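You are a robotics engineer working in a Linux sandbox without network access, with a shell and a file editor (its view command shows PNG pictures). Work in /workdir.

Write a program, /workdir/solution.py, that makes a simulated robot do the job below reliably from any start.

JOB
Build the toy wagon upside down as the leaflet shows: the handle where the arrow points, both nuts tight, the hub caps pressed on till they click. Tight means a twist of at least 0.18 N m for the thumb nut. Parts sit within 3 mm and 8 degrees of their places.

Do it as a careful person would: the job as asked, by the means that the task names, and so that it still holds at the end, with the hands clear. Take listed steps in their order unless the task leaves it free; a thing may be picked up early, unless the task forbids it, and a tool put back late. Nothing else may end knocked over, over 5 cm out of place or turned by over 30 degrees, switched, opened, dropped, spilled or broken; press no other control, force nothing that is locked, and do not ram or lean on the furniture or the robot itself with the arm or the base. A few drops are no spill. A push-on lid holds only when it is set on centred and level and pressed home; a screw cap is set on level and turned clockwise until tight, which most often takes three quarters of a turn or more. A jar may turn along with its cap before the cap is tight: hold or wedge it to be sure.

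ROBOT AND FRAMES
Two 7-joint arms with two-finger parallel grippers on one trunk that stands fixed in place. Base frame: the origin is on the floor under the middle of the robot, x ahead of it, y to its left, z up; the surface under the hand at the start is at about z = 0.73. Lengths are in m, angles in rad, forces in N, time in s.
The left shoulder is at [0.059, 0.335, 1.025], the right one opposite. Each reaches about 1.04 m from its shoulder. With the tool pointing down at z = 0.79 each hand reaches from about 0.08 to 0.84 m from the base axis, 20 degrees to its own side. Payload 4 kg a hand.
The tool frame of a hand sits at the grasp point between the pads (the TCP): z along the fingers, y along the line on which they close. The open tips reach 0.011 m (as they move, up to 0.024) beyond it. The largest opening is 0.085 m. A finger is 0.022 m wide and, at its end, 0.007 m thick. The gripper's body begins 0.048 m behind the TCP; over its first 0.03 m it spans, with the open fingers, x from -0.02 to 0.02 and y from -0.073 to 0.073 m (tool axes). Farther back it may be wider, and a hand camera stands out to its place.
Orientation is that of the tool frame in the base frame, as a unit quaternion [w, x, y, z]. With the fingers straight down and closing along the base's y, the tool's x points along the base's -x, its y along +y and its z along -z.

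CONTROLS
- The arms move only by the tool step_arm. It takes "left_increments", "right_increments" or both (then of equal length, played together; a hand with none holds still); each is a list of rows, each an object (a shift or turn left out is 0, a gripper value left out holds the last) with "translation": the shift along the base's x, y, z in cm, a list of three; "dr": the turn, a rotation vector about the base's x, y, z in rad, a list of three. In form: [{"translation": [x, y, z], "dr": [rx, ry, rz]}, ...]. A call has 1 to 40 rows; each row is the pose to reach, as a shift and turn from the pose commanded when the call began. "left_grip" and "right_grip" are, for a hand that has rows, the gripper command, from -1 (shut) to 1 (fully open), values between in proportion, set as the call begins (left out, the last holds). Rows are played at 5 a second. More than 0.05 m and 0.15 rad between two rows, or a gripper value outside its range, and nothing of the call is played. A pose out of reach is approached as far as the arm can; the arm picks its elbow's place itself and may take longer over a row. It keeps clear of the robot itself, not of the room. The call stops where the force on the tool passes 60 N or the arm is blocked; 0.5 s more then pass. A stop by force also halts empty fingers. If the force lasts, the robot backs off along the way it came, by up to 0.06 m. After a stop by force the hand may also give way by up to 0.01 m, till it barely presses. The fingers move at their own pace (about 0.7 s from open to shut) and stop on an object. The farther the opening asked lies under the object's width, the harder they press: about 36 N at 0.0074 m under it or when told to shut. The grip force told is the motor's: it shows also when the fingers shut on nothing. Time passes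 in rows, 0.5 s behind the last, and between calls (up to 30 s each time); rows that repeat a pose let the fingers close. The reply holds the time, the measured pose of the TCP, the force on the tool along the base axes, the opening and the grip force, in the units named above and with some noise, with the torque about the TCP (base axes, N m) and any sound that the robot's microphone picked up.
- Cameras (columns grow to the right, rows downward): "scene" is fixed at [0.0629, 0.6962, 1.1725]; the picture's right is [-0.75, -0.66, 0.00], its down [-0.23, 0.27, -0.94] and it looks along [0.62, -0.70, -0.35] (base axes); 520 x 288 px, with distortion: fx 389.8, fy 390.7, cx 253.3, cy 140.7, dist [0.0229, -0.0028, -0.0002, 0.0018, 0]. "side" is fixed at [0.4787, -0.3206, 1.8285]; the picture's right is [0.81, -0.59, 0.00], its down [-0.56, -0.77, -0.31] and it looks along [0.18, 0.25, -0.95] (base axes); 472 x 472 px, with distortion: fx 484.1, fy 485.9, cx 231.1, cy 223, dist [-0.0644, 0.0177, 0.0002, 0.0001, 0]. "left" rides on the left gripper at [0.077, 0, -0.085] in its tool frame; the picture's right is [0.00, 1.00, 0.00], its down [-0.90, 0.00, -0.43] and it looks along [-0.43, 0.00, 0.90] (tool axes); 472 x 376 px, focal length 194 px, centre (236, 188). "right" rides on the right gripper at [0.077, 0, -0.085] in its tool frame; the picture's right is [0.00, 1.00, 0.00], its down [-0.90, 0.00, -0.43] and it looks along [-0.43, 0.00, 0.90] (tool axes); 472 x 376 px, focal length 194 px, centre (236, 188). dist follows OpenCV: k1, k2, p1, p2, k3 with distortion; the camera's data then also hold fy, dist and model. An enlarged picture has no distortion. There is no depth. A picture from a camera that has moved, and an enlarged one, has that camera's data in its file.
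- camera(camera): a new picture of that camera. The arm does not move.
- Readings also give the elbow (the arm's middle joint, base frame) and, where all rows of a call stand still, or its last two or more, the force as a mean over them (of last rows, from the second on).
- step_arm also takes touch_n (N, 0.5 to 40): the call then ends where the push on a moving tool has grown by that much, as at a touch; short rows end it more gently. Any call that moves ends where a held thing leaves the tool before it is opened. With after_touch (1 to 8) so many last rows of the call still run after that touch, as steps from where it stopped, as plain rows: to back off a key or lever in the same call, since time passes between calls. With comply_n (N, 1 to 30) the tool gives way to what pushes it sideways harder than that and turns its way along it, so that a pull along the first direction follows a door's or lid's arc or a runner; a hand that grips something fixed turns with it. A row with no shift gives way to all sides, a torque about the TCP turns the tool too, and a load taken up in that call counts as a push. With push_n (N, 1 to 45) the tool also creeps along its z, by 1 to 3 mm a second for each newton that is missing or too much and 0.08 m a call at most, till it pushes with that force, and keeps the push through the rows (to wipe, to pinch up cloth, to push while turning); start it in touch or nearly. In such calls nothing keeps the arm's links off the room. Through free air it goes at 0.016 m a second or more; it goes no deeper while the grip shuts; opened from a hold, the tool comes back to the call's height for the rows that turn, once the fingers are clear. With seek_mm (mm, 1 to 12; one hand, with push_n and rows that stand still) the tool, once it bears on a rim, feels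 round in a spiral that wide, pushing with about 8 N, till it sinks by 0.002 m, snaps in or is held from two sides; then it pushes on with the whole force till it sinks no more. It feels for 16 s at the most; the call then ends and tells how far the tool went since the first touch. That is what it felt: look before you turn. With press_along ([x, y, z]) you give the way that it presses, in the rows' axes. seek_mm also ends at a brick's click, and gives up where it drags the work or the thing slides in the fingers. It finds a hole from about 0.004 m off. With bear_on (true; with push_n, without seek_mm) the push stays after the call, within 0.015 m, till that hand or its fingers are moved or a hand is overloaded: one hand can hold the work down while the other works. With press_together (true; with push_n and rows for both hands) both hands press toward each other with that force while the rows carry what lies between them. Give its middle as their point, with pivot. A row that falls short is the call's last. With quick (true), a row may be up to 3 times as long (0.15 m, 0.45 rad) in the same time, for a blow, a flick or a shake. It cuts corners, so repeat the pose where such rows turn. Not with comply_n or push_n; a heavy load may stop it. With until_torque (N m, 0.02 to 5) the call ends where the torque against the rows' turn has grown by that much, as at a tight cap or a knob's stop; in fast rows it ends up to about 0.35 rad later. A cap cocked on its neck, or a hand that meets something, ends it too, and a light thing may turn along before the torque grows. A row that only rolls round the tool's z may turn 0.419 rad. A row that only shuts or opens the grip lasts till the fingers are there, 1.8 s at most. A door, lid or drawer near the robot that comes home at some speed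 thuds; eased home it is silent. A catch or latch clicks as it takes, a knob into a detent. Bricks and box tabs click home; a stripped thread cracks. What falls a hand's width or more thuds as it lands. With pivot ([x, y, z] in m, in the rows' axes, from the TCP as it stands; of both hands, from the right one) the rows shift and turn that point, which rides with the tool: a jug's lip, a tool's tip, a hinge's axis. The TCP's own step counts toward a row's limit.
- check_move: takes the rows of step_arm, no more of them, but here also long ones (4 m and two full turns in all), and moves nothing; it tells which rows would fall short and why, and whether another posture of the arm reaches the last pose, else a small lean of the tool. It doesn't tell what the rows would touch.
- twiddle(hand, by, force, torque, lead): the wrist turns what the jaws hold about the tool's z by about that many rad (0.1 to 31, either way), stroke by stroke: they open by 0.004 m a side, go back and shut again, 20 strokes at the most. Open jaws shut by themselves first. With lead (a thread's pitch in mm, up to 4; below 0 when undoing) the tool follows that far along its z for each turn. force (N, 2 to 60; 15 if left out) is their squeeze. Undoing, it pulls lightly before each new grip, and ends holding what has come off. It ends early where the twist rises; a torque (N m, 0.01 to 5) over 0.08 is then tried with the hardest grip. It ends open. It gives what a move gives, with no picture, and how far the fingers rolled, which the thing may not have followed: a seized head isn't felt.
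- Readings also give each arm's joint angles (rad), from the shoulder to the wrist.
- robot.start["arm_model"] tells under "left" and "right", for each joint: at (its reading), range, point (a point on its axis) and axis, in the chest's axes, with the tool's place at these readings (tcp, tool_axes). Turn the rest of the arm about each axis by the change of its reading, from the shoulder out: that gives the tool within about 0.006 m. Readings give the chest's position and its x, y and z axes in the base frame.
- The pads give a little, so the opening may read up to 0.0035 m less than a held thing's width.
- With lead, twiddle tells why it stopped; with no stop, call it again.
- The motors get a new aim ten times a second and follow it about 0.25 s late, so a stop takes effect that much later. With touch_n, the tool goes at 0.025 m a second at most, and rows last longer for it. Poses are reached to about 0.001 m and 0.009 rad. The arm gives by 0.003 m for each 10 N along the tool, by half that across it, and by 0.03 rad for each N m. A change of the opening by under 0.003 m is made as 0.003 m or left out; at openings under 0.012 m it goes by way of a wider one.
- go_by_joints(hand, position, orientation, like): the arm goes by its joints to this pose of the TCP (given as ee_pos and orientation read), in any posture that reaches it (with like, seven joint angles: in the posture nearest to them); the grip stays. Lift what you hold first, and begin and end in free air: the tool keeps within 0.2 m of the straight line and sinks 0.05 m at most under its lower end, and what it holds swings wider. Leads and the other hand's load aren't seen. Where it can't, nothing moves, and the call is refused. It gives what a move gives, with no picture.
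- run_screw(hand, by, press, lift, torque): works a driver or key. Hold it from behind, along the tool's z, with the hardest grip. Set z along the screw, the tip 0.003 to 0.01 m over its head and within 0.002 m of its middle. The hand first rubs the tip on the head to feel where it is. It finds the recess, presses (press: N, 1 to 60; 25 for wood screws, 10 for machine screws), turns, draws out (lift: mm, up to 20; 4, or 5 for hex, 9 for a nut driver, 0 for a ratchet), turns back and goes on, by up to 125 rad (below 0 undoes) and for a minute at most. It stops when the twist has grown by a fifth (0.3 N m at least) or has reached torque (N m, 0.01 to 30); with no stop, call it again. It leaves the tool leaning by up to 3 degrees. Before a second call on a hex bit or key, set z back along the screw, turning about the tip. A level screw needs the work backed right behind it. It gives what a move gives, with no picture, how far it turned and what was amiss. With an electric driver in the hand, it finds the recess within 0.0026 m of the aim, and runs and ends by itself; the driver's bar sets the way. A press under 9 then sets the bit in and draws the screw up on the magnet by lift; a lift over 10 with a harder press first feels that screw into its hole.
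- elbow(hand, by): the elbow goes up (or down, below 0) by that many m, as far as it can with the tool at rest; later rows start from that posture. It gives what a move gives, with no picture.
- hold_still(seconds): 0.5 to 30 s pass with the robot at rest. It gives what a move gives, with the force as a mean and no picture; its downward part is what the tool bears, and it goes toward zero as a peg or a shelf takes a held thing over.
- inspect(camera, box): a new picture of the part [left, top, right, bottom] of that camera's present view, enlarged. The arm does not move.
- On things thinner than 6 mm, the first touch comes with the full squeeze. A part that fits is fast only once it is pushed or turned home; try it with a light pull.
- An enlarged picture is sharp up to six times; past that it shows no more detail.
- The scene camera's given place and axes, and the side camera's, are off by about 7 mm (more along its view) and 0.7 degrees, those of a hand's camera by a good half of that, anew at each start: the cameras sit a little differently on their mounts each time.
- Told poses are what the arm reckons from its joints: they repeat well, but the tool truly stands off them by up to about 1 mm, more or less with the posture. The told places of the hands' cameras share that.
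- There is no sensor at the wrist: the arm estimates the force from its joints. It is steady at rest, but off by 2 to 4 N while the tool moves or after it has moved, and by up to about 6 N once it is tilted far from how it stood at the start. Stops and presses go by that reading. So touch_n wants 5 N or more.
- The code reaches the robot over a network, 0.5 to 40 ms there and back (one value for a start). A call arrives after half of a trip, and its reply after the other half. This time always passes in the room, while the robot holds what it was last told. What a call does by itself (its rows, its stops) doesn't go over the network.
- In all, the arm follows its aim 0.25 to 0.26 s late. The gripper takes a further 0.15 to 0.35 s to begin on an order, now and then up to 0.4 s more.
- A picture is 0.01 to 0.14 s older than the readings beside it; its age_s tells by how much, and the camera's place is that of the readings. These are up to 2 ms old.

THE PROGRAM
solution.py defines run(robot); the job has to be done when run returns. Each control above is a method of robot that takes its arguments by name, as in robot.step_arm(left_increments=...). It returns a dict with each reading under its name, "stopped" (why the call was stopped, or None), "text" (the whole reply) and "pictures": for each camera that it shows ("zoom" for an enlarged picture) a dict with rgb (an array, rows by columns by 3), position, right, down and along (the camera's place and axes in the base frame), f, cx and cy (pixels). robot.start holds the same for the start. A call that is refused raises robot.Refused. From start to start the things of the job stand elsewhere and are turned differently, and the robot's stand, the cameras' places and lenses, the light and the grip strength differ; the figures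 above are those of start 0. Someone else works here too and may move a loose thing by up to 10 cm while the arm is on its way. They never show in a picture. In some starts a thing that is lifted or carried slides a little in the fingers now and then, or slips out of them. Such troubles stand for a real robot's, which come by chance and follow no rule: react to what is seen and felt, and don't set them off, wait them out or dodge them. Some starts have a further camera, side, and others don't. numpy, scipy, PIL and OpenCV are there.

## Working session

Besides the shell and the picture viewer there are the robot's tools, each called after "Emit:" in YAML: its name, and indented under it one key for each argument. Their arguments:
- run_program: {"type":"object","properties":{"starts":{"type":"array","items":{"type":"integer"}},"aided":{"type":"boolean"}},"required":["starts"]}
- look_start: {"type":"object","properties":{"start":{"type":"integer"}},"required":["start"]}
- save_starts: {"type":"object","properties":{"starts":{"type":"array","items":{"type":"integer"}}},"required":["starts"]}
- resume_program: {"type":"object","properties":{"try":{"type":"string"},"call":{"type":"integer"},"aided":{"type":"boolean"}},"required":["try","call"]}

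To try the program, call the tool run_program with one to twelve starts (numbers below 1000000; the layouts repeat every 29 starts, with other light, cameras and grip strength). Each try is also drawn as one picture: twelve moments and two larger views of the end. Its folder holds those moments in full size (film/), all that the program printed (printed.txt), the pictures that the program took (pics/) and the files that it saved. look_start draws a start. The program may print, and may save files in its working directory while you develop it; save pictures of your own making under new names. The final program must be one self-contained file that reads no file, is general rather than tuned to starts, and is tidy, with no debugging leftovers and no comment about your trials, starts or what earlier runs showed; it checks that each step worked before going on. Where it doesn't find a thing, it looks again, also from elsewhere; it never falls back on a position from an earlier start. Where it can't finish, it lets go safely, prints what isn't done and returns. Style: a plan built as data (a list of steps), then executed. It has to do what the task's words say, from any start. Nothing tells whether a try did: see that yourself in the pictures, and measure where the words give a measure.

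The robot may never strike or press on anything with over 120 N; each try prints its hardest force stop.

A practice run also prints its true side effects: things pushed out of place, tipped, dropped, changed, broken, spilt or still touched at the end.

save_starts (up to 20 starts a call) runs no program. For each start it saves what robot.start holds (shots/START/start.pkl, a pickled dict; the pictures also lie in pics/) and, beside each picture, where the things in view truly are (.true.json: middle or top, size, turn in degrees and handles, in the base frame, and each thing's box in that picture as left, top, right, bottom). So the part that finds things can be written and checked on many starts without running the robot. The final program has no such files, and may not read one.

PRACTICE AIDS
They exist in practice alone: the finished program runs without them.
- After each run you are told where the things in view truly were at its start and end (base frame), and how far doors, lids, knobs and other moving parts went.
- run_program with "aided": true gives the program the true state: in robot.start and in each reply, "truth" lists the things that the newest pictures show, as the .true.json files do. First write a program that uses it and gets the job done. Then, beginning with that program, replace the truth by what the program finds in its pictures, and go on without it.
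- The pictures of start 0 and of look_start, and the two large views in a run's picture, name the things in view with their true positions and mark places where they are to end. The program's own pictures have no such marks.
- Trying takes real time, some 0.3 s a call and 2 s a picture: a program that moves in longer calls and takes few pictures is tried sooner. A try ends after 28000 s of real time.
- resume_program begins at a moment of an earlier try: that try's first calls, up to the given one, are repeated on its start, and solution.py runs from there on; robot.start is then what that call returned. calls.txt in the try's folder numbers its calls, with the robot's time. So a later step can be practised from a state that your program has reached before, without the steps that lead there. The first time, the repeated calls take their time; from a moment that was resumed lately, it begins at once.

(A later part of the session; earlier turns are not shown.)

```bash
cd /workdir && cat dev/60_survey.py dev/harness.py
```

```text
# ---------------------------------------------------------------- finding things

# How a kind of thing shows from above: its colour, the length and width of that patch, and how many there are.
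Look = namedtuple('Look', 'kind colour length width stock')
# A patch of a thing's colour: how full it is, whose camera saw it, where the ray through it meets the table,
# and the direction of its length.
Seed = namedtuple('Seed', 'strength arm spot yaw')

BED_LOOK = Look(BED, 'arrow', 70 * MM, 28 * MM, 1)
LOOKS = [Look(WHEEL, 'black', 62 * MM, 62 * MM, 4), Look(HANDLE, 'wood', 156 * MM, 25 * MM, 1),
         Look(BEAM, 'wood', 132 * MM, 27 * MM, 2), Look(CAP, 'red', 22 * MM, 22 * MM, 4),
         Look(RACK, 'warm', 120 * MM, 52 * MM, 2), Look(STAND, 'warm', 90 * MM, 39 * MM, 1),
         Look(NUT, 'warm', 27 * MM, 27 * MM, 2), Look(WASHER, 'ring', 22 * MM, 22 * MM, 2)]
LOOKOUTS = [vec(0.1, -0.13, 0), vec(0.15, 0.1, 0), vec(-0.07, 0.08, 0)]   # from where the left hand parks
SLOPES = (-0.6, -0.45, -0.3, -0.15, 0.15, 0.3, 0.45, 0.6)   # of a long part with one end on something
SURE_FIT = 0.77


def rings(rgb, radius):
    """For each pixel, how much it looks like the middle of a ring: an even face, unlike its hole and its surroundings."""
    def around(share):
        return np.stack([cv2.warpAffine(rgb, np.column_stack([np.eye(2), share * radius * way]), rgb.shape[1::-1])
                         for way in circle(1.0, 0.0, None, count=12).points[:, :2]])

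    face = around(0.6).mean(axis=0)
    hole, uneven, outside = (np.linalg.norm(around(share) - face, axis=-1) for share in (0.2, 0.6, 1.35))
    rim = np.tanh(np.minimum(outside[:6], outside[6:]) / 20).mean(axis=0)
    return 2 * rim * np.tanh(hole.mean(axis=0) / 50) / (1 + uneven.mean(axis=0) / 15)


def overview(arm):
    """A wide picture of the table, and masks of the colours in it."""
    left = 56 + 35 * arm.side
    view = arm.look(box=[left, 0, left + 360, 287])
    pixels = np.stack(np.meshgrid(*map(np.arange, view.size)), axis=-1)
    x, y, _ = np.moveaxis(view.on_level(pixels, TABLE), -1, 0)
    table = (x > TABLE_EDGE - 0.02) & (np.abs(y) < TABLE_SIDE)
    table &= ~view.covered([box.grown(2 * MM).moved(arm.pose) for box in finger_boxes(arm.opening)])
    balance = 150 / np.median(view.rgb[table], axis=0)
    arm.gain = arm.gain * balance
    view.rgb *= balance
    rgb = cv2.GaussianBlur(view.rgb, (0, 0), 0.6)
    hue, saturation, value = cv2.split(cv2.cvtColor(rgb, cv2.COLOR_RGB2HSV))
    vivid = (saturation > 0.28) & (saturation * value > 20)
    warm, green = vivid & (hue > 14) & (hue < 68), vivid & (hue > 90) & (hue < 180)
    deck = cv2.morphologyEx(green.astype(np.uint8), cv2.MORPH_CLOSE, np.ones((35, 35), np.uint8)) > 0
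    masks = {'arrow': deck & ~vivid & (value > 130), 'black': (saturation < 0.4) & (value < 62), 'wood': warm & (value > 150),
             'red': vivid & ((hue < 14) | (hue > 335)), 'warm': warm,
             'ring': rings(rgb, WASHER.drum[0] * view.f / (view.camera.p[2] - TABLE)) * ~cv2.dilate(green.astype(np.uint8), None).astype(bool)}
    return view, {colour: mask * table for colour, mask in masks.items()}


def seeds(arm, view, mask, look):
    """The patches in a mask that fill the outline of a kind of thing, and not the band round it."""
    scale = view.f / (view.camera.p[2] - TABLE - 0.015)
    reach = int((0.55 * look.length + 0.012) * scale)
    u, v = np.mgrid[-reach:reach + 1, -reach:reach + 1][::-1] / scale
    ways = [level(angle)[:2] for angle in np.arange(36 if look.length > look.width else 1) * np.pi / 36]
    scores = []
    for c, s in ways:
        box = np.maximum(np.abs(u * c + v * s) - look.length / 2, np.abs(v * c - u * s) - look.width / 2)
        out = box if len(ways) > 1 else np.hypot(u, v) - look.width / 2
        inside, band = out < 0, (out > 0) & (out < 9 * MM)
        kernel = inside / inside.sum() - band / band.sum()
        scores.append(mask if look.colour == 'ring' else
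                      cv2.filter2D(mask.astype(np.float32), -1, kernel, borderType=cv2.BORDER_CONSTANT))
    best, apart = cv2.GaussianBlur(np.max(scores, axis=0), (0, 0), 1), int(look.width * scale) | 1
    found = []
    for row, column in np.argwhere((best > 0.2) & (best == cv2.dilate(best, np.ones((apart, apart), np.uint8)))):
        way = ways[np.argmax([score[row, column] for score in scores])]
        spot, along = view.on_level(vec(column, row) + [(0, 0), way], TABLE)
        found.append(Seed(best[row, column] - 0.5 * norm((spot - view.camera.p)[:2]), arm, spot, bearing(along - spot)))
    return found


def on_ray(seed, height):
    """Where a thing at a height would be to show as a seed."""
    eye = (seed.arm.pose * HAND_CAMERA).p
    return seed.spot + (eye - seed.spot) * (height - seed.spot[2]) / (eye[2] - seed.spot[2])


def likely_poses(seed, kind, tilt, floor=TABLE, slope=0.0):
    """Groups of like poses in which a thing would show as a seed."""
    if kind.drum is None:
        drift = np.tan(slope) * (on_ray(seed, 1) - on_ray(seed, 0))
        fans = [bearing(level(seed.yaw + end) + drift) + np.arange(-3, 4) * 0.04 for end in (0, np.pi)]
    else:
        fans = [[0.0]] if abs(np.sin(tilt)) < 0.1 else np.arange(36).reshape(6, 6) * np.pi / 18
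    spot = on_ray(seed, kind.resting(seed.spot, tilt, 0, floor, slope).at(kind.middle)[2])
    return [[kind.resting(spot, tilt, yaw, floor, slope) for yaw in fan] for fan in fans]


def lies(cell, seed, kind):
    """How a thing can lie at a seed, on the table or on what else is there: its tilts, each with its floor."""
    things = cell.wagon() + cell.things
    shelves = [box for thing in things if kind in HOLDS and thing.kind in (BED, RACK, STAND) for box in thing.boxes
               if box.high[2] <= DECK and box.distance(on_ray(seed, TABLE + box.high[2])) < MM]
    top = TABLE + max((box.high[2] for box in shelves), default=0)
    bottom = TABLE + max((box.high[2] for box in shelves if box.low[2] == 0), default=0)   # past rails and ridges
    if kind is WASHER and not any(box.distance(on_ray(seed, top)) < kind.radius and box.corners()[:, 2].max() > top + MM
                                  for thing in things for box in thing.boxes):
        return [(0.0, top)]   # there is nothing for it to lean on
    return [(tilt, top if abs(np.sin(tilt)) < 0.1 else bottom) for tilt in kind.tilts]


def identify(cell, seed, kind):
    """Looks closely at a seed; returns the thing of that kind if it is there, however it lies, or None."""
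    def shape(eye):
        return ragged(kind.edges(eye), (0.3 * MM + 0.006 * kind.radius) * (kind is not BED))

    def unusual(fit):
        return abs(angle_between(fit.pose.z, Z) - kind.tilts[0]) > 0.1

    def rating(fit):
        return fit.merit - (10 if kind is CAP else 16) * unusual(fit)

    def best_of(groups):
        priors = [slide_to_edges(view, shape, group, 7 * MM + 0.08 * max(np.ptp(points, axis=0))) for group in groups]
        fit = max((fit_shape([view], shape, prior, lying_spread(kind, prior), 0) for prior in priors), key=rating)
        return max(fit, fit_shape([view], shape, fit.pose, lying_spread(kind, fit.pose), 10 * MM), key=rating)

    ways = lies(cell, seed, kind)
    groups = [group for way in ways for group in likely_poses(seed, kind, *way)]
    points = np.concatenate([outline_points(kind.edges, pose) for group in groups for pose in group[::6]])
    margin = (10 + 12 * (kind in (BEAM, HANDLE))) * MM
    view = cell.picture(seed.arm, points, margin, [] if kind is BED else cell.neighbours(Thing(kind, groups[0][0])))
    fit = best_of(groups)
    others = [fit_shape([view], shape, fit.pose, own_spread(kind, LEANING, fit.pose.R), 0)] * (kind in HOLDS and len(groups) > 1)
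    if kind in (BEAM, HANDLE) and fit.support < 0.95 and seed.strength > 0.3:
        others.append(best_of([group for tilt, slope in product(kind.tilts, SLOPES)
                               for group in likely_poses(seed, kind, tilt, slope=slope)]))
    fit = max((other for other in others if other.support > max(fit.support + 0.1, 0.85)), key=rating, default=fit)
    thing = Thing(kind, fit.pose, seed)
    doubt = 0.05 * unusual(fit) + 0.2 * sum(miss.kind is kind and norm(miss.middle - thing.middle) < 0.015 for miss in cell.misses)
    shown = fit.count / sum(edge.facing.sum() for edge in shape(fit.pose.local(view.camera.p)))
    return thing if fit.support > SURE_FIT + doubt and shown > 0.35 else None


def find_leaflet(sights):
    """The leaflet stands behind the parts, its foot a long, straight, white edge; returns a list of it, or none."""
    poses = [upright(vec(x, y, TABLE), yaw) for x, y, yaw in
             product(np.arange(0.8, 1.12, 0.004), np.arange(-0.24, 0.25, 0.02), np.arange(-0.4, 0.41, 0.02))]
    foot = np.stack([np.linspace(vec(side, -0.2, 0), vec(side, 0.2, 0), 30) for side in (5 * MM, -5 * MM)])
    points, steps = np.stack([pose.at(foot) for pose in poses], axis=1), []
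    for view, _ in sights.values():
        paper, table = view.sample('light', view.project(points))
        steps.append(np.tanh((paper - table) / 30) * (paper > 160) * (table > 90) * view.shows(points[0]))
    scores = np.max(steps, axis=0).mean(axis=1)
    return [Thing(LEAFLET, poses[scores.argmax()])] if scores.max() > 0.85 else []


def locate_bed(cell, sights):
    """Finds the bed's arrow with each camera, and notes by how much the two disagree; tells whether it did."""
    seen = {}
    for arm, (view, masks) in sights.items():
        for seed in sorted(seeds(arm, view, masks['arrow'], BED_LOOK), key=lambda seed: -seed.strength)[:2]:
            bed = identify(cell, seed, BED)
            if bed:
                seen[arm] = bed.pose
                break
    if seen:
        cell.bed = flat(upright(np.mean([pose.p - arm.bias for arm, pose in seen.items()], axis=0),
                                bearing(sum(pose.x for pose in seen.values()))))
    for arm, pose in seen.items():
        arm.bias = pose.p - cell.bed.p
    return bool(seen)


def missing(cell, look):
    return look.stock - sum(thing.kind is look.kind for thing in cell.wagon() + cell.things)


def locate_things(cell, sights, look, known):
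    """Adds the things of one kind to the cell; those that show just as before need no closer look."""
    explained = [box.grown(3 * MM) for thing in cell.wagon() + cell.things for box in thing.boxes
                 if thing.kind is not BED and {thing.kind, look.kind} not in ({STAND, WASHER}, {RACK, WHEEL})]
    patches = [seed for arm, (view, masks) in sights.items()
               for seed in seeds(arm, view, masks[look.colour] * ~view.covered(explained), look)]
    cell.things += [thing for thing in known if thing.kind is look.kind and thing.seed and any(
        thing.seed.arm is seed.arm and norm(thing.seed.spot - seed.spot) < 3 * MM
        and abs(np.sin(thing.seed.yaw - seed.yaw)) < 0.1 for seed in patches)]
    for seed in sorted(patches, key=lambda seed: -seed.strength)[:3 * look.stock + 2]:
        eye = sights[seed.arm][0].camera.p
        taken = [box for thing in cell.things if thing.kind is look.kind for box in thing.boxes]
        if missing(cell, look) > 0 and not any(box.grown(3 * MM).hides(eye, seed.spot) for box in taken):
            cell.things += filter(None, [identify(cell, seed, look.kind)])
    if look.kind not in HOLDS:   # a fixture stays where it is, also when it no longer shows well
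        cell.things += [thing for thing in known if thing.kind is look.kind and not any(
            other.kind is look.kind and norm(other.middle - thing.middle) < 0.04 for other in cell.things)][:missing(cell, look)]


def lookouts(cell):
    """Brings both hands to one lookout after the other, the first being where they park."""
    for arm in cell.arms:
        cell.park(arm)
    yield
    for shift in LOOKOUTS:
        for arm in cell.arms:
            arm.move(arm.park.shifted(shift * (1, arm.side, 1)))
        yield


def survey(cell):
    """Finds the bed and the things on the table from the parked hands, and from other places while one is missing."""
    looks = LOOKS if all(arm.calibrated for arm in cell.arms) else []
    known, bed_found = cell.things, False
    for count, _ in enumerate(lookouts(cell)):
        sights = {arm: overview(arm) for arm in cell.arms}
        if count == 0:
            cell.things = [thing for thing in known if thing.kind is LEAFLET]
        if not any(thing.kind is LEAFLET for thing in cell.things):
            cell.things += find_leaflet(sights)
        bed_found = bed_found or locate_bed(cell, sights)
        for look in looks:
            if missing(cell, look) > 0:
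                locate_things(cell, sights, look, [] if count else known)
        if bed_found and cell.things and not any(missing(cell, look) > 0 for look in looks):
            break
    for arm in cell.arms:
        cell.park(arm)
    if not bed_found:
        raise Trouble("the bed's arrow is not in sight")


# ================================================================ development harness
import pickle, time, traceback, sys, os
np.set_printoptions(precision=1, suppress=True, linewidth=220)
_H = dict(calls=0, fits=[], t0=time.time(), truth={}, checkpoints=[], surveys=[], cell=None, cpu0=time.process_time())
def note(*a):
    with open('out.txt', 'a') as f: f.write(' '.join(str(x) for x in a) + '\n')
def mmv(v): return np.round(np.asarray(v) * 1000, 1)
def swivel(r, h):
    w, x, y, z = r[h + '_orientation']; P = Pose(r[h + '_ee_pos'], Rotation.from_quat([x, y, z, w]).as_matrix()); S = vec(.059, .335 * SIDES[h], 1.025)
    u = unit(P.p - WRIST * P.z - S); e = np.array(r[h + '_elbow']) - S; out = unit(np.cross(Z, u)); up = np.cross(u, out); q = r[h + '_joint angles']
    _H.setdefault('joints', []).append((_H['calls'], h, q, P.p, P.R))
    return 'sw %.1f q %.1f %.1f %.1f' % (np.arctan2(e @ out * SIDES[h], e @ up), *q[4:])
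class Spy:
    def __init__(s, r): s._r = r; s.start = r.start; s.Refused = r.Refused
    def __getattr__(s, name):
        def f(**k):
            _H['calls'] += 1; _H.setdefault('wall0', time.strftime('%H:%M:%S'))
            t1 = time.time(); r = getattr(s._r, name)(**k); t1 = time.time() - t1
            if r.get('truth') is not None: _H['last_truth'] = r['truth']
            if 'left_ee_pos' in r:
                hs = [h for h in SIDES if h + '_increments' in k or k.get('hand') == h] or list(SIDES)
                extra = {a: b for a, b in r.items() if a not in STD and 'allow' not in a and 'mean' not in a and 'still press' not in a and not a.startswith('stopped')}
                opts = {a: (np.round(b, 2) if isinstance(b, (float, list)) else b) for a, b in k.items() if 'incr' not in a and a not in ('hand', 'position', 'orientation', 'like', 'touch_n')}
                fr = sys._getframe(1); names = []
                while fr and len(names) < 6: names.append(fr.f_code.co_name); fr = fr.f_back
                who = next((n for n in names if n not in ('call', 'play', 'move', 'creep', 'grip', 'wrapped')), '')
                for h in hs:
                    note(f"  #{_H['calls']} {r['time']:.0f}s {who} {name if name != 'step_arm' else len(k[h + '_increments'])} {h[0]}", mmv(r[h + '_ee_pos']), 'F', np.array(r[h + '_ft_force']),
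                         'Tz %.2f' % r[h + '_ft_torque'][2] if name == 'twiddle' or 'push_n' in k or 'until_torque' in k else '', swivel(r, h), 'w %.1f/%.0f' % (1000 * r[h + '_grip_width'], r[h + '_gripper_force']), opts or '', str(r['stopped'] or '').replace('the force on the tool changed by as much as was asked; the commanded pose now lies on the row\'s line, as far along as the tool got', 'TOUCH').replace('stopped in row', 'row'), extra or '', 'REAL %.0f' % t1 if t1 > 8 else '')
            return r
        return f
STD = {'time', 'text', 'stopped', 'pictures', 'truth', 'chest position', 'chest axes'} | {f'{h}_{k}' for h in SIDES for k in ('ee_pos', 'orientation', 'ft_force', 'ft_torque', 'grip_width', 'gripper_force', 'joint angles', 'elbow')}
def pack(view):
    return dict(jpg=cv2.imencode('.png', np.clip(view.rgb, 0, 255).round().astype('u1'))[1], f=view.f, centre=view.centre, told=(view.told.p, view.told.R), camera=(view.camera.p, view.camera.R),
                screens=[(b.low, b.high, b.pose.p, b.pose.R) for b in view.screens])
_fit_shape = fit_shape
def fit_shape(views, shape, prior, spread, reach=4 * MM):
    fit = _fit_shape(views, shape, prior, spread, reach)
    fr = sys._getframe(1); names = []
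    while fr and len(names) < 6: names.append(fr.f_code.co_name); fr = fr.f_back
    if 'identify' in names or 'examine' in names:
        _H['last_fits'] = _H.get('last_fits', []) + [(views, fit)]
        return fit
    who = next((n for n in names if n not in ('close_look', 'grasp', 'sight', 'wrapped')), '')
    _H['fits'].append(dict(view=pack(views[0]), shape=shape.__name__, prior=(prior.p, prior.R), pose=(fit.pose.p, fit.pose.R), spread=spread, reach=reach, support=fit.support, who=who, call=_H['calls'], truth=_H.get('last_truth')))
    note(f"  fit{len(_H['fits']) - 1} {who} {shape.__name__} sup {fit.support:.2f} n {fit.count} at", mmv(fit.pose.p), 'd', mmv(fit.pose.p - prior.p), 'dr', np.degrees(rotvec(fit.pose.R @ prior.R.T)))
    return fit
def traced(name, show=lambda *a, **k: ''):
    fn = globals()[name]
    def wrapped(*a, **k):
        note(f"{name} {show(*a, **k)} [#{_H['calls']} cpu {time.process_time() - _H['cpu0']:.0f} real {time.time() - _H['t0']:.0f}]")
        try: return fn(*a, **k)
        except Trouble as e:
            if not getattr(e, 'noted', 0): note('TROUBLE', name, e); e.noted = 1
            raise
    globals()[name] = wrapped
def show_transfer(cell, t):
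    a = lambda p: np.round(t.arm.attitude(p * t.hold.tool), 2).tolist()
    return f"{t.arm.name} {t.thing.kind.name} {mmv(t.pose.p)} {a(t.pose)} -> {mmv(t.target.p)} {a(t.target)} score {t.score:.2f}"
def checkpoint(cell, step):
    _H['cell'] = cell
    _H['checkpoints'].append(dict(call=_H['calls'], step=str(step), mounts=[a.mount.tolist() for a in cell.arms], gains=[a.gain.tolist() for a in cell.arms], cal=[a.calibrated for a in cell.arms],
                                  bed=[*cell.bed.p.tolist(), cell.bed.yaw], fitted=[PLAN.index(s) for s in cell.fitted], fixtures=[(t.kind.name, t.pose.p.tolist(), t.pose.yaw) for t in cell.things if t.kind not in HOLDS]))
    return step
_examine = examine
def examine(cell, step):
    _H['last_fits'] = []; r = _examine(cell, step); views, fit = max(_H['last_fits'], key=lambda e: e[1].support); place = cell.bed * step.slot
    _H.setdefault('exams', []).append(dict(views=[pack(v) for v in views], step=PLAN.index(step), on=step in cell.fitted, bed=(cell.bed.p, cell.bed.R), pose=(fit.pose.p, fit.pose.R), support=fit.support, truth=_H.get('last_truth')))
    note(f"  exam{len(_H['exams']) - 1} {step} on={step in cell.fitted} sup {fit.support:.2f} n {fit.count} off", mmv(place.local(fit.pose.p)), np.degrees(rotvec(place.R.T @ fit.pose.R)))
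    return r
def truth_things(T):
    out = []
    for t in T:
        c, yaw, n = np.array(t['centre']), np.radians(t['yaw']), t['name']
        foot = vec(c[0], c[1], t['foot_top_z'][0])
        if n == 'wagon bed': out.append(Thing(BED, upright(foot, wrap(yaw + np.pi / 2))))
        if n == 'axle beam': out.append(Thing(BEAM, upright(foot, yaw)))
        if n == 'wagon handle': out.append(Thing(HANDLE, upright(foot - 0.0717 * level(yaw + np.pi / 2), yaw + np.pi / 2)))
        if n == 'thick washer': out.append(Thing(WASHER, upright(foot)))
        if n == 'thumb nut': out.append(Thing(NUT, upright(foot)))
        if n == 'hub cap': out.append(Thing(CAP, upright(foot)))
        if n == 'wagon wheel':
            z = level(yaw + np.pi / 2)
            out.append(Thing(WHEEL, Pose(c, np.stack([Z, np.cross(z, Z), z], axis=1)) if t['tilt'] > 45 else upright(c)))
        if n == 'hub cap' and t['tilt'] > 45: out[-1].pose = upright(c)
    return out
def truth_survey(cell):
    found = []
    for arm in cell.arms: cell.park(arm) if cell.bed else None
    for arm in cell.arms:
        left = 56 if arm.side < 0 else 126
        v = arm.look(box=[left, 0, left + 290, 231]); T = _H['last_truth']
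        _H['surveys'].append(dict(view=pack(v), arm=arm.name, truth=T, fitted=[PLAN.index(s) for s in cell.fitted], opening=arm.opening, tool=(arm.pose.p, arm.pose.R)))
        if cell.bed:
            f = _fit_shape([v], bed_edges, next(t.pose for t in truth_things(T) if t.kind is BED), ON_TABLE); arm.seen = f.pose.p
        found += [t for t in truth_things(T) if not any(t.kind is o.kind and norm(t.pose.p - o.pose.p) < .003 for o in found)]
    cell.bed = next(t.pose for t in found if t.kind is BED)
    for arm in cell.arms: arm.bias = getattr(arm, 'seen', cell.bed.p) - cell.bed.p
    note('  bias', [mmv(a.bias).tolist() for a in cell.arms], 'tilted', [(t['name'], t['centre'], t['yaw'], t['tilt']) for s in _H['surveys'][-2:] for t in s['truth'] if t['centre'][2] < .77 and t['tilt'] > 3 and not (t['name'] == 'wagon wheel' and t['centre'][2] > .762)])
    note('  truth on wagon', [(t.kind.name, mmv(cell.bed.local(t.pose.p)).tolist()) for t in found if t.kind is not BED and t.pose.p[2] > .765], 'bed', mmv(cell.bed.p), round(np.degrees(cell.bed.yaw)))
    fixtures = [t for t in cell.things if t.kind not in HOLDS]
    if not fixtures:
        for kind, fix, side in ((WHEEL, RACK, 1), (WHEEL, RACK, -1), (WASHER, STAND, 0)):
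            a, b = [t.pose.p for t in found if t.kind is kind and t.pose.p[1] * side >= 0]
            fixtures.append(Thing(fix, upright(vec(*(a + b)[:2] / 2, TABLE), bearing(b - a))))
    cell.things = fixtures + [t for t in found if t.kind is not BED and t.pose.p[2] < .768]
def restore(cell, c):
    for a, m, g, k in zip(cell.arms, c['mounts'], c['gains'], c['cal']): a.mount, a.gain, a.calibrated = np.array(m), np.array(g), k
    cell.bed = upright(c['bed'][:3], c['bed'][3]); cell.fitted = [PLAN[i] for i in c['fitted']]; cell.fast = set(cell.fitted)
    cell.things = [Thing(globals()[n.upper()], upright(p, y)) for n, p, y in c['fixtures']]
_Cell = Cell
def Cell(robot):
    if RESUME:
        robot.start = dict(robot.start); robot.start['pictures'] = {h: robot.camera(camera=h)['pictures'][h] for h in SIDES}
        robot.start.update({k: v for k, v in robot.hold_still(seconds=0.5).items() if k != 'pictures'})
    cell = _H['cell'] = _Cell(robot)
    if RESUME: restore(cell, RESUME)
    return cell
_run = run
def run(robot):
    if RESUME: _H['calls'] = RESUME['call']
    try: (globals().get('experiment') or _run)(Spy(robot))
    except Exception: note(traceback.format_exc()); print(traceback.format_exc()[-150:])
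    finally:
        note('END', _H.get('wall0'), time.strftime('%H:%M:%S'), 'calls', _H['calls'], 'cpu %.0f real %.0f' % (time.process_time() - _H['cpu0'], time.time() - _H['t0']))
        pickle.dump({k: _H[k] for k in ('fits', 'checkpoints', 'surveys', 'joints', 'exams', 'ids') if k in _H}, open('log.pkl', 'wb'))
_identify, _overview, _survey = identify, overview, survey
def identify(cell, seed, kind):
    _H['last_fits'] = []; r = _identify(cell, seed, kind); views, fit = next((e for e in _H['last_fits'] if r and e[1].pose is r.pose), None) or max(_H['last_fits'], key=lambda e: e[1].merit)
    _H.setdefault('ids', []).append(dict(view=pack(views[0]), kind=kind.name, ok=bool(r), pose=(fit.pose.p, fit.pose.R), support=fit.support, count=fit.count, strength=seed.strength, call=_H['calls']))
    if not r or fit.support < .8 or seed.strength == 1: note(f"  id{len(_H['ids']) - 1} {kind.name} {'ok' if r else 'NO'} {seed.arm.name[0]} s {seed.strength:.2f} sup {fit.support:.2f}/{fit.count} at", mmv(fit.pose.p), 'tilt %.2f' % angle_between(fit.pose.z, Z))
    return r
def overview(arm):
    r = _overview(arm); _H['seen'] = _H.get('seen', []) + (_H.get('last_truth') or [])
    _H['surveys'].append(dict(view=pack(r[0]), arm=arm.name, truth=_H.get('last_truth'), fitted=[PLAN.index(s) for s in arm.cell.fitted], opening=arm.opening, tool=(arm.pose.p, arm.pose.R), mount=arm.mount, call=_H['calls']))
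    return r
def survey(cell):
    _H['seen'] = []; n, m = len(_H['surveys']), len(_H.get('ids', []))
    try: _survey(cell)
    finally:
        odd = []
        for t in cell.wagon()[:1] + cell.things:
            c = [o for o in _H['seen'] if o['name'].endswith(t.kind.name)]; tilt = np.degrees(angle_between(t.pose.z, Z))
            mid = t.pose.at((t.kind.cloud.min(0) + t.kind.cloud.max(0)) / 2) if t.kind is HANDLE else t.middle
            if c:
                o = min(c, key=lambda o: norm(vec(*o['centre']) - mid)); d = 1000 * norm((vec(*o['centre']) - mid)[:2])
                if d > 3.5 or abs(tilt - o['tilt']) > 8: odd.append('ODD %s %s err %.0f tilt %.0f/%.0f' % (t.kind.name, mmv(mid), d, tilt, o['tilt']))
            if t.kind in HOLDS and abs(tilt - np.degrees(t.kind.tilts[0])) > 8: odd.append('TILTED %s %s %.0f' % (t.kind.name, mmv(mid), tilt))
        gone = {l.kind.name: missing(cell, l) for l in LOOKS if missing(cell, l)}
        if cell.bed: note(f"  ov{n} x{(len(_H['surveys']) - n) // 2} ids {len(_H.get('ids', [])) - m} bed", mmv(cell.bed.p[:2]), '%.1f' % np.degrees(cell.bed.yaw), 'bias', mmv(cell.arms[0].bias), 'MISSING %s' % gone if gone and all(a.calibrated for a in cell.arms) else '', *odd,
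                          *(['leaflet %s %.2f' % (mmv(t.pose.p[:2]), t.pose.yaw) for t in cell.things if t.kind is LEAFLET] if n == 0 else []))
if TRUTH_SURVEY: survey = truth_survey
traced('pick', show_transfer); traced('fit_part', checkpoint)
for _n in ('calibrate', 'slide_bed', 'set_down', 'line_up', 'survey', 'recover', 'mend', 'review', 'haul'): traced(_n)
if FAST:
    def tighten(cell, arm, step):
        let_go(cell, arm); cell.fast.add(step)
    _is_home = is_home
    def is_home(cell, step, pose): return pose is not None if step.kind is NUT else _is_home(cell, step, pose)
```

```bash
cd /workdir && cat pu.py && python pu.py 029 2>&1 | cut -c1-260 | head -40; cat tr.sh v.sh; cat mock.py | head -80
```

```text
import glob,re,collections,sys
import numpy as np
np.set_printoptions(precision=1,suppress=True,linewidth=200)
D=collections.defaultdict(list)
pos=lambda x:np.array(re.search(r'\[(.*?)\]',x).group(1).split(),float)
for f in sorted(sum((glob.glob(f'runs/{r}_*/out.txt') for r in sys.argv[1:]),[])):
    L=open(f).read().split('\n'); step=None
    for i,l in enumerate(L):
        if l.startswith('fit_part'): step=l.split(' [')[0].split()[1:]
        if l.startswith('pick'): hold=re.findall(r'\[(.*?)\]',l)[1].split(',')[1]
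        if ' push_on ' in l and ' line_up ' in L[i-1]:
            j=i+(' push_on ' in L[i+1] and 'TOUCH' in l); k=step[-1] if len(step)==3 else ' '.join(step)
            sups=[float(re.search(r'sup (\S+)',x).group(1)) for x in L[i-3:i-1]]
            D[k].append((np.linalg.norm(pos(L[j])-pos(L[i-1])),sum('TOUCH' in x for x in L[i:j+1]),f[5:17],i+1,hold,sups))
for k,v in D.items():
    d=np.array([x[0] for x in v]); print(k,len(d),np.percentile(d,[0,5,50,100]),'touches',collections.Counter(x[1] for x in v).most_common(),[(round(x[0],1),*x[1:]) for x in sorted(v)[:2]])
print(collections.Counter(x[4] for x in D['cap'])); print([(round(x[0],1),*x[1:]) for x in D['cap'] if x[4].strip()!='0.78' or x[5][1]>x[5][0]+.22])
rear beam 12 [49.2 49.4 50.1 50.7] touches [(0, 12)] [(np.float64(49.2), 0, '029_start117', 148, ' 0.45', [0.95, 0.95]), (np.float64(49.6), 0, '029_start127', 94, ' 0.45', [0.91, 0.91])]
front beam 11 [61.  61.1 61.8 61.9] touches [(0, 10), (1, 1)] [(np.float64(61.0), 0, '029_start120', 148, ' 0.45', [0.89, 0.87]), (np.float64(61.1), 0, '029_start117', 174, ' 0.74', [0.96, 0.96])]
front handle 11 [27.4 28.8 31.4 32.5] touches [(0, 10), (2, 1)] [(np.float64(27.4), 2, '029_start122', 200, ' 0.65', [0.95, 0.94]), (np.float64(30.1), 0, '029_start119', 196, ' 0.4', [0.98, 0.98])]
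rear washer 11 [10.8 10.8 11.9 13. ] touches [(0, 11)] [(np.float64(10.8), 0, '029_start117', 263, ' 0.6', [0.93, 0.89]), (np.float64(10.9), 0, '029_start120', 220, ' 0.9', [0.76, 0.91])]
front washer 11 [12.2 12.3 12.8 13.9] touches [(0, 11)] [(np.float64(12.2), 0, '029_start118', 251, ' 0.74', [0.92, 0.91]), (np.float64(12.3), 0, '029_start127', 274, ' 0.9', [0.89, 0.85])]
rear nut 11 [ 8.9  9.   9.8 10.3] touches [(0, 4), (2, 4), (1, 3)] [(np.float64(8.9), 0, '029_start125', 265, ' 0.0', [1.0, 1.0]), (np.float64(9.0), 0, '029_start120', 271, ' -0.0', [0.98, 1.0])]
front nut 11 [ 9.1  9.1 10.  10.6] touches [(2, 6), (1, 3), (0, 2)] [(np.float64(9.1), 2, '029_start120', 328, ' 0.0', [1.0, 1.0]), (np.float64(9.2), 2, '029_start122', 317, ' 0.0', [1.0, 1.0])]
wheel 44 [40.2 40.9 41.7 43.4] touches [(0, 37), (1, 7)] [(np.float64(40.2), 0, '029_start125', 375, ' -0.01', [0.97, 0.97]), (np.float64(40.4), 0, '029_start127', 489, ' -0.01', [0.92, 0.92])]
cap 43 [17.6 18.  19.3 20.2] touches [(0, 38), (1, 5)] [(np.float64(17.6), 0, '029_start123', 513, ' 0.78', [1.0, 1.0]), (np.float64(18.0), 1, '029_start118', 535, ' 0.78', [0.94, 0.94])]
Counter({' 0.78': 42, ' 0.5': 1})
[(np.float64(19.8), 0, '029_start118', 582, ' 0.5', [1.0, 0.97]), (np.float64(18.5), 0, '029_start122', 550, ' 0.78', [0.66, 0.97])]
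#!/bin/bash
for d in /workdir/runs/$1_*; do echo "== ${d##*start} $(grep '^END' $d/out.txt | cut -d' ' -f4-)"; grep -n 'TROUBLE\|Error\|^mend' $d/out.txt | cut -c1-130 | head -${2:-8}; grep -n ' ov.*\(ODD [^b]\|MISSING\|TILTED\)' $d/out.txt | sed 's/bed.*bias \[[^]]*\]//; s/  */ /g' | cut -c1-170 | head -${3:-3}; done
#!/bin/bash
# v.sh RUN from to [width]
sed -n "$2,$3p" /workdir/runs/$1/out.txt | sed 's/np.float64//g; s/  */ /g; s/sw [-0-9.]* q [-0-9.]* [-0-9.]* [-0-9.]* //; s/.press_together.*)}//; s/{.[a-z]*_grip.: (\(.*\))}/g\1/' | cut -c1-${4:-170}
"""Kinematic mock: checks the planner on saved layouts."""
import sys,glob,json,pickle,time
sys.path.insert(0,'/workdir')
exec(''.join(open(f).read() for f in sorted(glob.glob('/workdir/dev/[0-9][0-9]_*.py'))))
H=open('/workdir/dev/harness.py').read()
exec(H[H.index('def truth_things'):H.index('def truth_survey')])
np.set_printoptions(precision=2,suppress=True,linewidth=200)
def layout(s):
    T={}
    for f in glob.glob(f'/workdir/shots/{s}/pics/*.true.json'):
        for t in json.load(open(f))['things']: T[(t['name'],tuple(t['centre']))]=t
    found=truth_things(T.values()); fx=[]
    for kind, fix, side in ((WHEEL, RACK, 1), (WHEEL, RACK, -1), (WASHER, STAND, 0)):
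        P=[t.pose.p for t in found if t.kind is kind and t.pose.p[1] * side >= 0]
        if len(P)==2: a,b=P; fx.append(Thing(fix, upright(vec(*(a + b)[:2] / 2, TABLE), bearing(b - a))))
    return next(t.pose for t in found if t.kind is BED), fx+[t for t in found if t.kind is not BED]
class Robot:
    Refused=KeyError
    def __init__(s,n):
        s.start=pickle.load(open(f'/workdir/shots/{n}/start.pkl','rb')); s.r=dict(s.start); s.r['stopped']=None; s.calls=0; s.rows=0; s.worst=1; s.width=0.02
    def step_arm(s,**k):
        s.calls+=1
        for arm in s.cell.arms:
            h=arm.name
            if h+'_increments' in k:
                p0=arm.pose; s.rows+=len(k[h+'_increments'])
                for row in k[h+'_increments']:
                    P=Pose(p0.p+np.array(row['translation'])/100,turn(row['dr'])@p0.R)
                    d=norm(P.p-WRIST*P.z-arm.shoulder)
                    w=arm.wrist_joints(P)
                    if (abs(w[0])>2.3 or w[1]<.15 or w[1]>1.95 or abs(w[2])>2.8): print('   WRIST',h,np.round(w,2),P.p,arm.attitude(P)); 
                    if d>0.733: print('   OUT OF REACH',h,round(d,3),P.p,arm.attitude(P)); break
                s.r[h+'_ee_pos']=P.p; q=Rotation.from_matrix(P.R).as_quat(); s.r[h+'_orientation']=[q[3],*q[:3]]
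            if h+'_grip' in k: s.r[h+'_grip_width']=(k[h+'_grip']+1)/2*OPEN or s.width
        return dict(s.r)
    def go_by_joints(s,hand,position,orientation,like):
        s.r[hand+'_ee_pos']=np.array(position); s.r[hand+'_orientation']=orientation; s.r[hand+'_joint angles']=np.array(like); return dict(s.r)
    def elbow(s,**k): return dict(s.r)
def mock_cell(n):
    r=Robot(n); cell=r.cell=Cell(r); cell.bed,cell.things=layout(n)
    cell.picture=lambda *a: None
    globals()['fit_shape']=lambda v,s,prior,*a: Fit(prior,1,100)
    for arm in cell.arms: arm.straighten()
    return cell
```

```bash
cd /workdir && cat dev/10_math.py dev/20_vision.py
```

```text
"""Builds the toy wagon upside down, in the leaflet's order, with both arms.

Everything is found with the two hand cameras: colour patches say roughly where a
part is, and its edges, fitted to the enlarged picture, say exactly where.
"""
from collections import namedtuple
from contextlib import suppress
from itertools import product

import cv2
import numpy as np
from scipy.ndimage import gaussian_filter1d, map_coordinates
from scipy.optimize import least_squares
from scipy.spatial.transform import Rotation

MM = 0.001
X, Y, Z = np.eye(3)


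# ---------------------------------------------------------------- frames

def vec(*values):
    return np.array(values, float)


def mm(*values):
    return vec(*values) * MM


def norm(v):
    return float(np.linalg.norm(v))


def unit(v):
    return v / np.maximum(np.linalg.norm(v, axis=-1, keepdims=True), 1e-12)


def wrap(angle):
    return (angle + np.pi) % (2 * np.pi) - np.pi


def turn(rotvec):
    return Rotation.from_rotvec(rotvec).as_matrix()


def rotvec(matrix):
    return Rotation.from_matrix(matrix).as_rotvec()


def bearing(v):
    return float(np.arctan2(v[1], v[0]))


def level(angle):
    return vec(np.cos(angle), np.sin(angle), 0)


def angle_between(a, b):
    return float(np.arccos(np.clip(unit(a) @ unit(b), -1, 1)))


class Pose:
    """A place p and axes R (columns)."""

    def __init__(self, p=(0, 0, 0), R=np.eye(3)):
        self.p, self.R = np.array(p, float), np.array(R, float)

    def __mul__(self, other):
        return Pose(self.at(other.p), self.R @ other.R)

    def inverse(self):
        return Pose(-self.p @ self.R, self.R.T)

    def at(self, points):
        return np.asarray(points) @ self.R.T + self.p

    def local(self, points):
        return (np.asarray(points) - self.p) @ self.R

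    def shifted(self, shift):
        return Pose(self.p + shift, self.R)

    def nudged(self, twist):
        """Shifted and turned along its own axes."""
        return self * Pose(twist[:3], turn(twist[3:6]))

    def turned(self, rotation, about):
        R = turn(rotation)
        return Pose(about + R @ (self.p - about), R @ self.R)

    x = property(lambda self: self.R[:, 0])
    y = property(lambda self: self.R[:, 1])
    z = property(lambda self: self.R[:, 2])
    yaw = property(lambda self: bearing(self.R[:, 0]))


def upright(p, yaw=0.0):
    return Pose(p, turn(yaw * Z))


# ---------------------------------------------------------------- pictures and edge fitting

CHANNELS = {
    'light': vec(0.4, 0.35, 0.25),
    'green': vec(-0.6, 1.0, -0.4),
    'warm': vec(0.8, 0.2, -1.0),
    'red': vec(1.0, -1.0, 0.0),
}
GLARE = 0.5  # pixels by which bright areas may spread into dark ones


class View:
    """A picture, with the pose of its camera corrected by the camera's mount error."""

    def __init__(self, picture, mount=np.zeros(6), gain=np.ones(3)):
        self.rgb = picture['rgb'].astype(np.float32) * gain.astype(np.float32)
        self.f = picture['f']
        self.centre = vec(picture['cx'], picture['cy']) - 0.5
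        self.size = vec(*self.rgb.shape[1::-1])
        axes = np.stack([picture['right'], picture['down'], picture['along']], axis=1)
        self.told = Pose(picture['position'], Rotation.from_matrix(axes).as_matrix())
        self.camera = self.told.nudged(mount)
        self.screens = []
        self.channels = {}

    def project(self, points, camera=None):
        q = (camera or self.camera).local(points)
        return q[..., :2] / np.maximum(q[..., 2:], 1e-3) * self.f + self.centre

    def on_level(self, pixels, height):
        q = (np.asarray(pixels, float) - self.centre) / self.f
        rays = np.concatenate([q, np.ones_like(q[..., :1])], axis=-1) @ self.camera.R.T
        return self.camera.p + rays * (height - self.camera.p[2]) / np.minimum(rays[..., 2:], -1e-3)

    def scale(self, point):
        """Pixels per metre at a point."""
        return self.f / max(self.camera.local(point)[2], 0.02)

    def shows(self, points):
        """Which points lie in the picture and are not behind one of its screens (boxes)."""
        pixels = self.project(points)
        seen = np.all((pixels > 3) & (pixels < self.size - 4), axis=-1)
        seen &= self.camera.local(points)[..., 2] > 0.02
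        for box in self.screens:
            seen &= ~box.hides(self.camera.p, points)
        return seen

    def covered(self, boxes):
        """A mask of the pixels that some boxes fill."""
        mask = np.zeros(self.rgb.shape[:2], np.uint8)
        for box in boxes:
            cv2.fillConvexPoly(mask, cv2.convexHull(np.clip(self.project(box.corners()), -9999, 9999).astype(np.int32)), 1)
        return mask > 0

    def sample(self, channel, pixels):
        if channel not in self.channels:
            plane = self.rgb @ CHANNELS[channel].astype(np.float32)
            self.channels[channel] = cv2.GaussianBlur(plane, (0, 0), 0.8)
        return map_coordinates(self.channels[channel], [pixels[..., 1], pixels[..., 0]], order=1, mode='nearest')

    def contrast(self, edge, pixels, fall):
        """How well the picture agrees with an edge; fall gives the drop in values sampled across it."""
        if edge.channel:
            return edge.sign * fall(self.sample(edge.channel, pixels))
        return np.linalg.norm([fall(self.sample(channel, pixels)) for channel in ('light', 'green', 'warm')], axis=0)


class Box:
    """A solid block, given by a pose and its lower and upper bounds along that pose's axes."""

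    def __init__(self, low, high, pose=Pose()):
        self.low, self.high, self.pose = np.minimum(low, high), np.maximum(low, high), pose

    def moved(self, pose):
        return Box(self.low, self.high, pose * self.pose)

    def grown(self, margin):
        return Box(self.low - margin, self.high + margin, self.pose)

    def corners(self):
        return self.pose.at(list(product(*zip(self.low, self.high))))

    def distance(self, points):
        """Distance of points from the block, below zero inside it."""
        q = self.pose.local(points)
        d = np.maximum(self.low - q, q - self.high)
        return np.linalg.norm(np.maximum(d, 0), axis=-1) + np.minimum(d.max(axis=-1), 0)

    def surface(self, spacing):
        ticks = [np.linspace(a, b, int((b - a) / spacing) + 2) for a, b in zip(self.low, self.high)]
        grid = np.stack(np.meshgrid(*ticks), axis=-1).reshape(-1, 3)
        return self.pose.at(grid[np.any((grid == self.low) | (grid == self.high), axis=1)])

    def hides(self, eye, points):
        start = self.pose.local(eye)
        way = self.pose.local(points) - start
        way = np.where(np.abs(way) < 1e-9, 1e-9, way)
        a, b = (self.low - start) / way, (self.high - start) / way
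        return np.maximum(np.minimum(a, b).max(axis=-1), 0) < np.minimum(np.maximum(a, b).min(axis=-1), 1)


# Points on an edge, its direction and its outward direction there, which of them face the camera,
# the colour channel that falls (sign 1) or rises (-1) outward (None for any), and how ragged it is.
Edge = namedtuple('Edge', 'points along out facing channel sign ragged', defaults=(0.0,))
Match = namedtuple('Match', 'points pixels normals found glare slack')


class Fit(namedtuple('Fit', 'pose support count')):
    """A fitted pose, the share of its visible edge points that agree with the pictures, and their number."""
    merit = property(lambda self: self.count * (2 * self.support - 1))


def line(a, b, out, channel, sign=1, facing=True, count=14):
    a, b = np.asarray(a, float), np.asarray(b, float)
    points = a + np.outer(np.linspace(0.1, 0.9, count), b - a)
    same = np.ones((count, 1))
    return Edge(points, same * unit(b - a), same * out, np.full(count, facing), channel, sign)


def circle(radius, height, channel, sign=1, facing=True, count=48):
    """A circle round the z axis."""
    angles = np.arange(count) * 2 * np.pi / count
    out = np.stack([np.cos(angles), np.sin(angles), 0 * angles], axis=1)
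    points = out * radius + height * Z
    return Edge(points, np.cross(Z, out), out, np.full(count, facing), channel, sign)


def block_outline(low, high, eye, channel, spacing=5 * MM, glancing=0.0):
    """The edges of a block that make its outline as seen from eye. Those of a face that is seen at less
    than a glancing angle are left out, as it may show black."""
    edges = []
    for k in range(3):
        i, j = (k + 1) % 3, (k + 2) % 3
        for si, sj in product((-1, 1), repeat=2):
            a = np.array(low, float)
            a[i], a[j] = (high if si > 0 else low)[i], (high if sj > 0 else low)[j]
            b = a.copy()
            b[k] = high[k]
            back, front = sorted((si * (eye[i] - a[i]), sj * (eye[j] - a[j])))
            out = si * np.eye(3)[i] + sj * np.eye(3)[j]
            count = int(np.clip((high[k] - low[k]) / spacing, 8, 26))
            edges.append(line(a, b, out, channel, facing=back <= 0 < front - glancing * norm(eye - a), count=count))
    return edges


def lathe_outline(profile, eye, channel, sign=1):
    """The outline of a turned, convex shape as seen from eye; profile lists the radius and height of its rims."""
    radii, heights = np.transpose(profile)
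    edges = []
    for radius, height in profile:
        rim = circle(radius, height, channel, sign)
        normal = unit(np.cross(rim.along, rim.points - eye))
        normal *= np.sign(np.sum(normal * (rim.points - heights.mean() * Z), axis=1, keepdims=True))
        extent = np.max(np.outer(np.hypot(*normal.T[:2]), radii) + np.outer(normal[:, 2], heights), axis=1)
        edges.append(rim._replace(out=normal, facing=np.sum(normal * rim.points, axis=1) > extent - 0.02 * MM))
    radius, apart = radii.max(), norm(eye[:2])
    low, high = heights[radii == radius]
    for side in (-1, 1):
        out = level(bearing(eye) + side * np.arccos(min(radius / max(apart, 1e-9), 1)))
        edges.append(line(out * radius + low * Z, out * radius + high * Z, out, channel, sign,
                          apart > 3 * radius, count=8))
    return edges


def ragged(edges, by):
    return [edge._replace(ragged=edge.ragged + by) for edge in edges]


def placed(edges, pose):
    return [e._replace(points=pose.at(e.points), along=e.along @ pose.R.T, out=e.out @ pose.R.T) for e in edges]


def edge_pixels(view, pose, edge):
    """An edge's points in the picture, with their outward normals and whether they show."""
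    points = pose.at(edge.points)
    pixels = view.project(points)
    along = view.project(pose.at(edge.points + 1e-4 * edge.along)) - pixels
    out = view.project(pose.at(edge.points + 1e-4 * edge.out)) - pixels
    normals = unit(along[:, ::-1] * (1, -1))
    normals *= np.sign(np.sum(normals * out, axis=1, keepdims=True))
    seen = edge.facing & (np.linalg.norm(along, axis=1) > 0.2e-4 * view.scale(pose.p))
    return pixels, normals, seen & view.shows(points) if seen.any() else seen


def match_edges(view, shape, pose, reach):
    """Searches across each edge of a shape, up to reach pixels, for the step in the picture."""
    parts = []
    for edge in shape(pose.local(view.camera.p)):
        slack = edge.ragged * view.scale(pose.p)
        steps = np.arange(-reach - slack - 2, reach + slack + 2.01, 0.5)
        pixels, normals, seen = edge_pixels(view, pose, edge)
        pixels, normals = pixels[seen], normals[seen]
        fall = view.contrast(edge, pixels[:, None] + steps[:, None] * normals[:, None],
                             lambda values: -2 * gaussian_filter1d(values, 1.5, axis=1, order=1, mode='nearest'))
        before, here, after = fall[:, 2:-4], fall[:, 3:-3], fall[:, 4:-2]
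        peaks = np.where((here >= before) & (here > after), here, 0)
        best = np.argmax(peaks * np.exp(-0.7 * (steps[3:-3] / (reach + slack)) ** 2), axis=1)
        a, b, c = (v[np.arange(len(best)), best] for v in (before, here, after))
        offset = steps[3:-3][best] + 0.25 * np.clip((a - c) / np.minimum(a - 2 * b + c, -1e-9), -1, 1)
        found = peaks[np.arange(len(best)), best] > 2.5
        glare = np.full(len(best), edge.sign if edge.channel == 'light' else 0)
        parts.append((edge.points[seen], pixels + offset[:, None] * normals, normals, found, glare, np.full(len(best), slack)))
    return Match(*(np.concatenate(column) for column in zip(*parts)))


def misfit(view, match, pose, glare, camera=None):
    """How many pixels each matched point lies off its edge, if bright areas spread by glare pixels;
    on a ragged edge a pixel counts for less."""
    apart = view.project(pose.at(match.points), camera) - match.pixels
    return (np.sum(apart * match.normals, axis=1) + glare * match.glare) / (1 + match.slack / 1.3)


def slide_to_edges(view, shape, poses, reach):
    """Slides a shape across the picture from each of some poses; returns the pose where its edges agree best."""
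    scale = view.scale(poses[0].p)
    ticks = np.linspace(-reach * scale, reach * scale, 2 * int(min(reach * scale / 1.5, 14)) + 3)
    shifts = np.stack(np.meshgrid(ticks, ticks), axis=-1).reshape(-1, 1, 2)
    gap = max(1.5, ticks[1] - ticks[0])
    best = (-np.inf, poses[0])
    for pose in poses:
        score = np.zeros(len(shifts))
        for edge in shape(pose.local(view.camera.p)):
            pixels, normals, seen = edge_pixels(view, pose, edge)
            at, across = pixels[seen][::2] + shifts, gap * normals[seen][::2]
            fall = view.contrast(edge, np.stack([at - across, at + across]), lambda values: values[0] - values[1])
            score += np.tanh(fall / 30).sum(axis=1)
        k = np.argmax(score)
        if score[k] > best[0]:
            best = (score[k], pose.shifted(view.camera.R[:, :2] @ shifts[k, 0] / scale))
    return best[1]


def fit_shape(views, shape, prior, spread, reach=4 * MM):
    """The pose in which a shape's edges lie on the pictures' edges; spread holds how far prior may be off
    along and about its own axes."""
    spread = np.append(spread, GLARE)
    first = slide_to_edges(views[0], shape, [prior], reach) if reach else prior
    twist = np.concatenate([prior.local(first.p), rotvec(prior.R.T @ first.R), [0]])
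    for pixels in (9, 5, 3, 2):
        matches = [match_edges(view, shape, prior.nudged(twist), pixels) for view in views]
        found = np.concatenate([match.found for match in matches])
        if found.sum() < 8:
            return Fit(prior, 0.0, len(found))

        def errors(twist):
            pose = prior.nudged(twist)
            return np.concatenate([misfit(view, match, pose, twist[6]) for view, match in zip(views, matches)])

        for _ in range(4):
            error = errors(twist)
            slope = np.stack([(errors(twist + 1e-6 * e) - error) / 1e-6 for e in np.eye(7)], axis=1)
            weight = 0.5 * found / (1 + (error / (0.25 * pixels)) ** 2)
            twist = twist - np.linalg.solve(slope.T @ (weight[:, None] * slope) + np.diag(spread ** -2),
                                            slope.T @ (weight * error) + twist / spread ** 2)
    return Fit(prior.nudged(twist), float(np.mean(found & (np.abs(errors(twist)) < 1.3))), len(found))
```

```bash
cd /workdir && grep -n "TROUBLE\|recover\|DROP\|inject" runs/030_start129/out.txt | head -12; grep -c . runs/030_start129/out.txt; grep -h "askew" runs/02[2-9]*/out.txt runs/030*/out.txt | sort | uniq -c; grep -l "askew" runs/02[2-9]*/out.txt runs/030*/out.txt
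```

```text
124:TROUBLE PUT cap -0.078 0.087
146:TROUBLE PUT cap 0.103 -0.082
194:TROUBLE INJECTED drop of beam at [661.5  -9.6 871.9]
205:TROUBLE line_up the bed is not where it was seen
210:TROUBLE line_up the bed is not where it was seen
211:recover  [#226 cpu 70 real 513]
248:TROUBLE survey the bed's arrow is not in sight
249:recover  [#273 cpu 100 real 634]
277:TROUBLE survey the bed's arrow is not in sight
278:recover  [#307 cpu 132 real 728]
304:TROUBLE survey the bed's arrow is not in sight
305:recover  [#339 cpu 159 real 805]
332
      5 <run_path>.Trouble: front nut: the nut sits askew in the fingers
     29 TROUBLE set_down the nut sits askew in the fingers
runs/022_start31/out.txt
runs/022_start33/out.txt
runs/022_start34/out.txt
runs/022_start40/out.txt
runs/022_start48/out.txt
```

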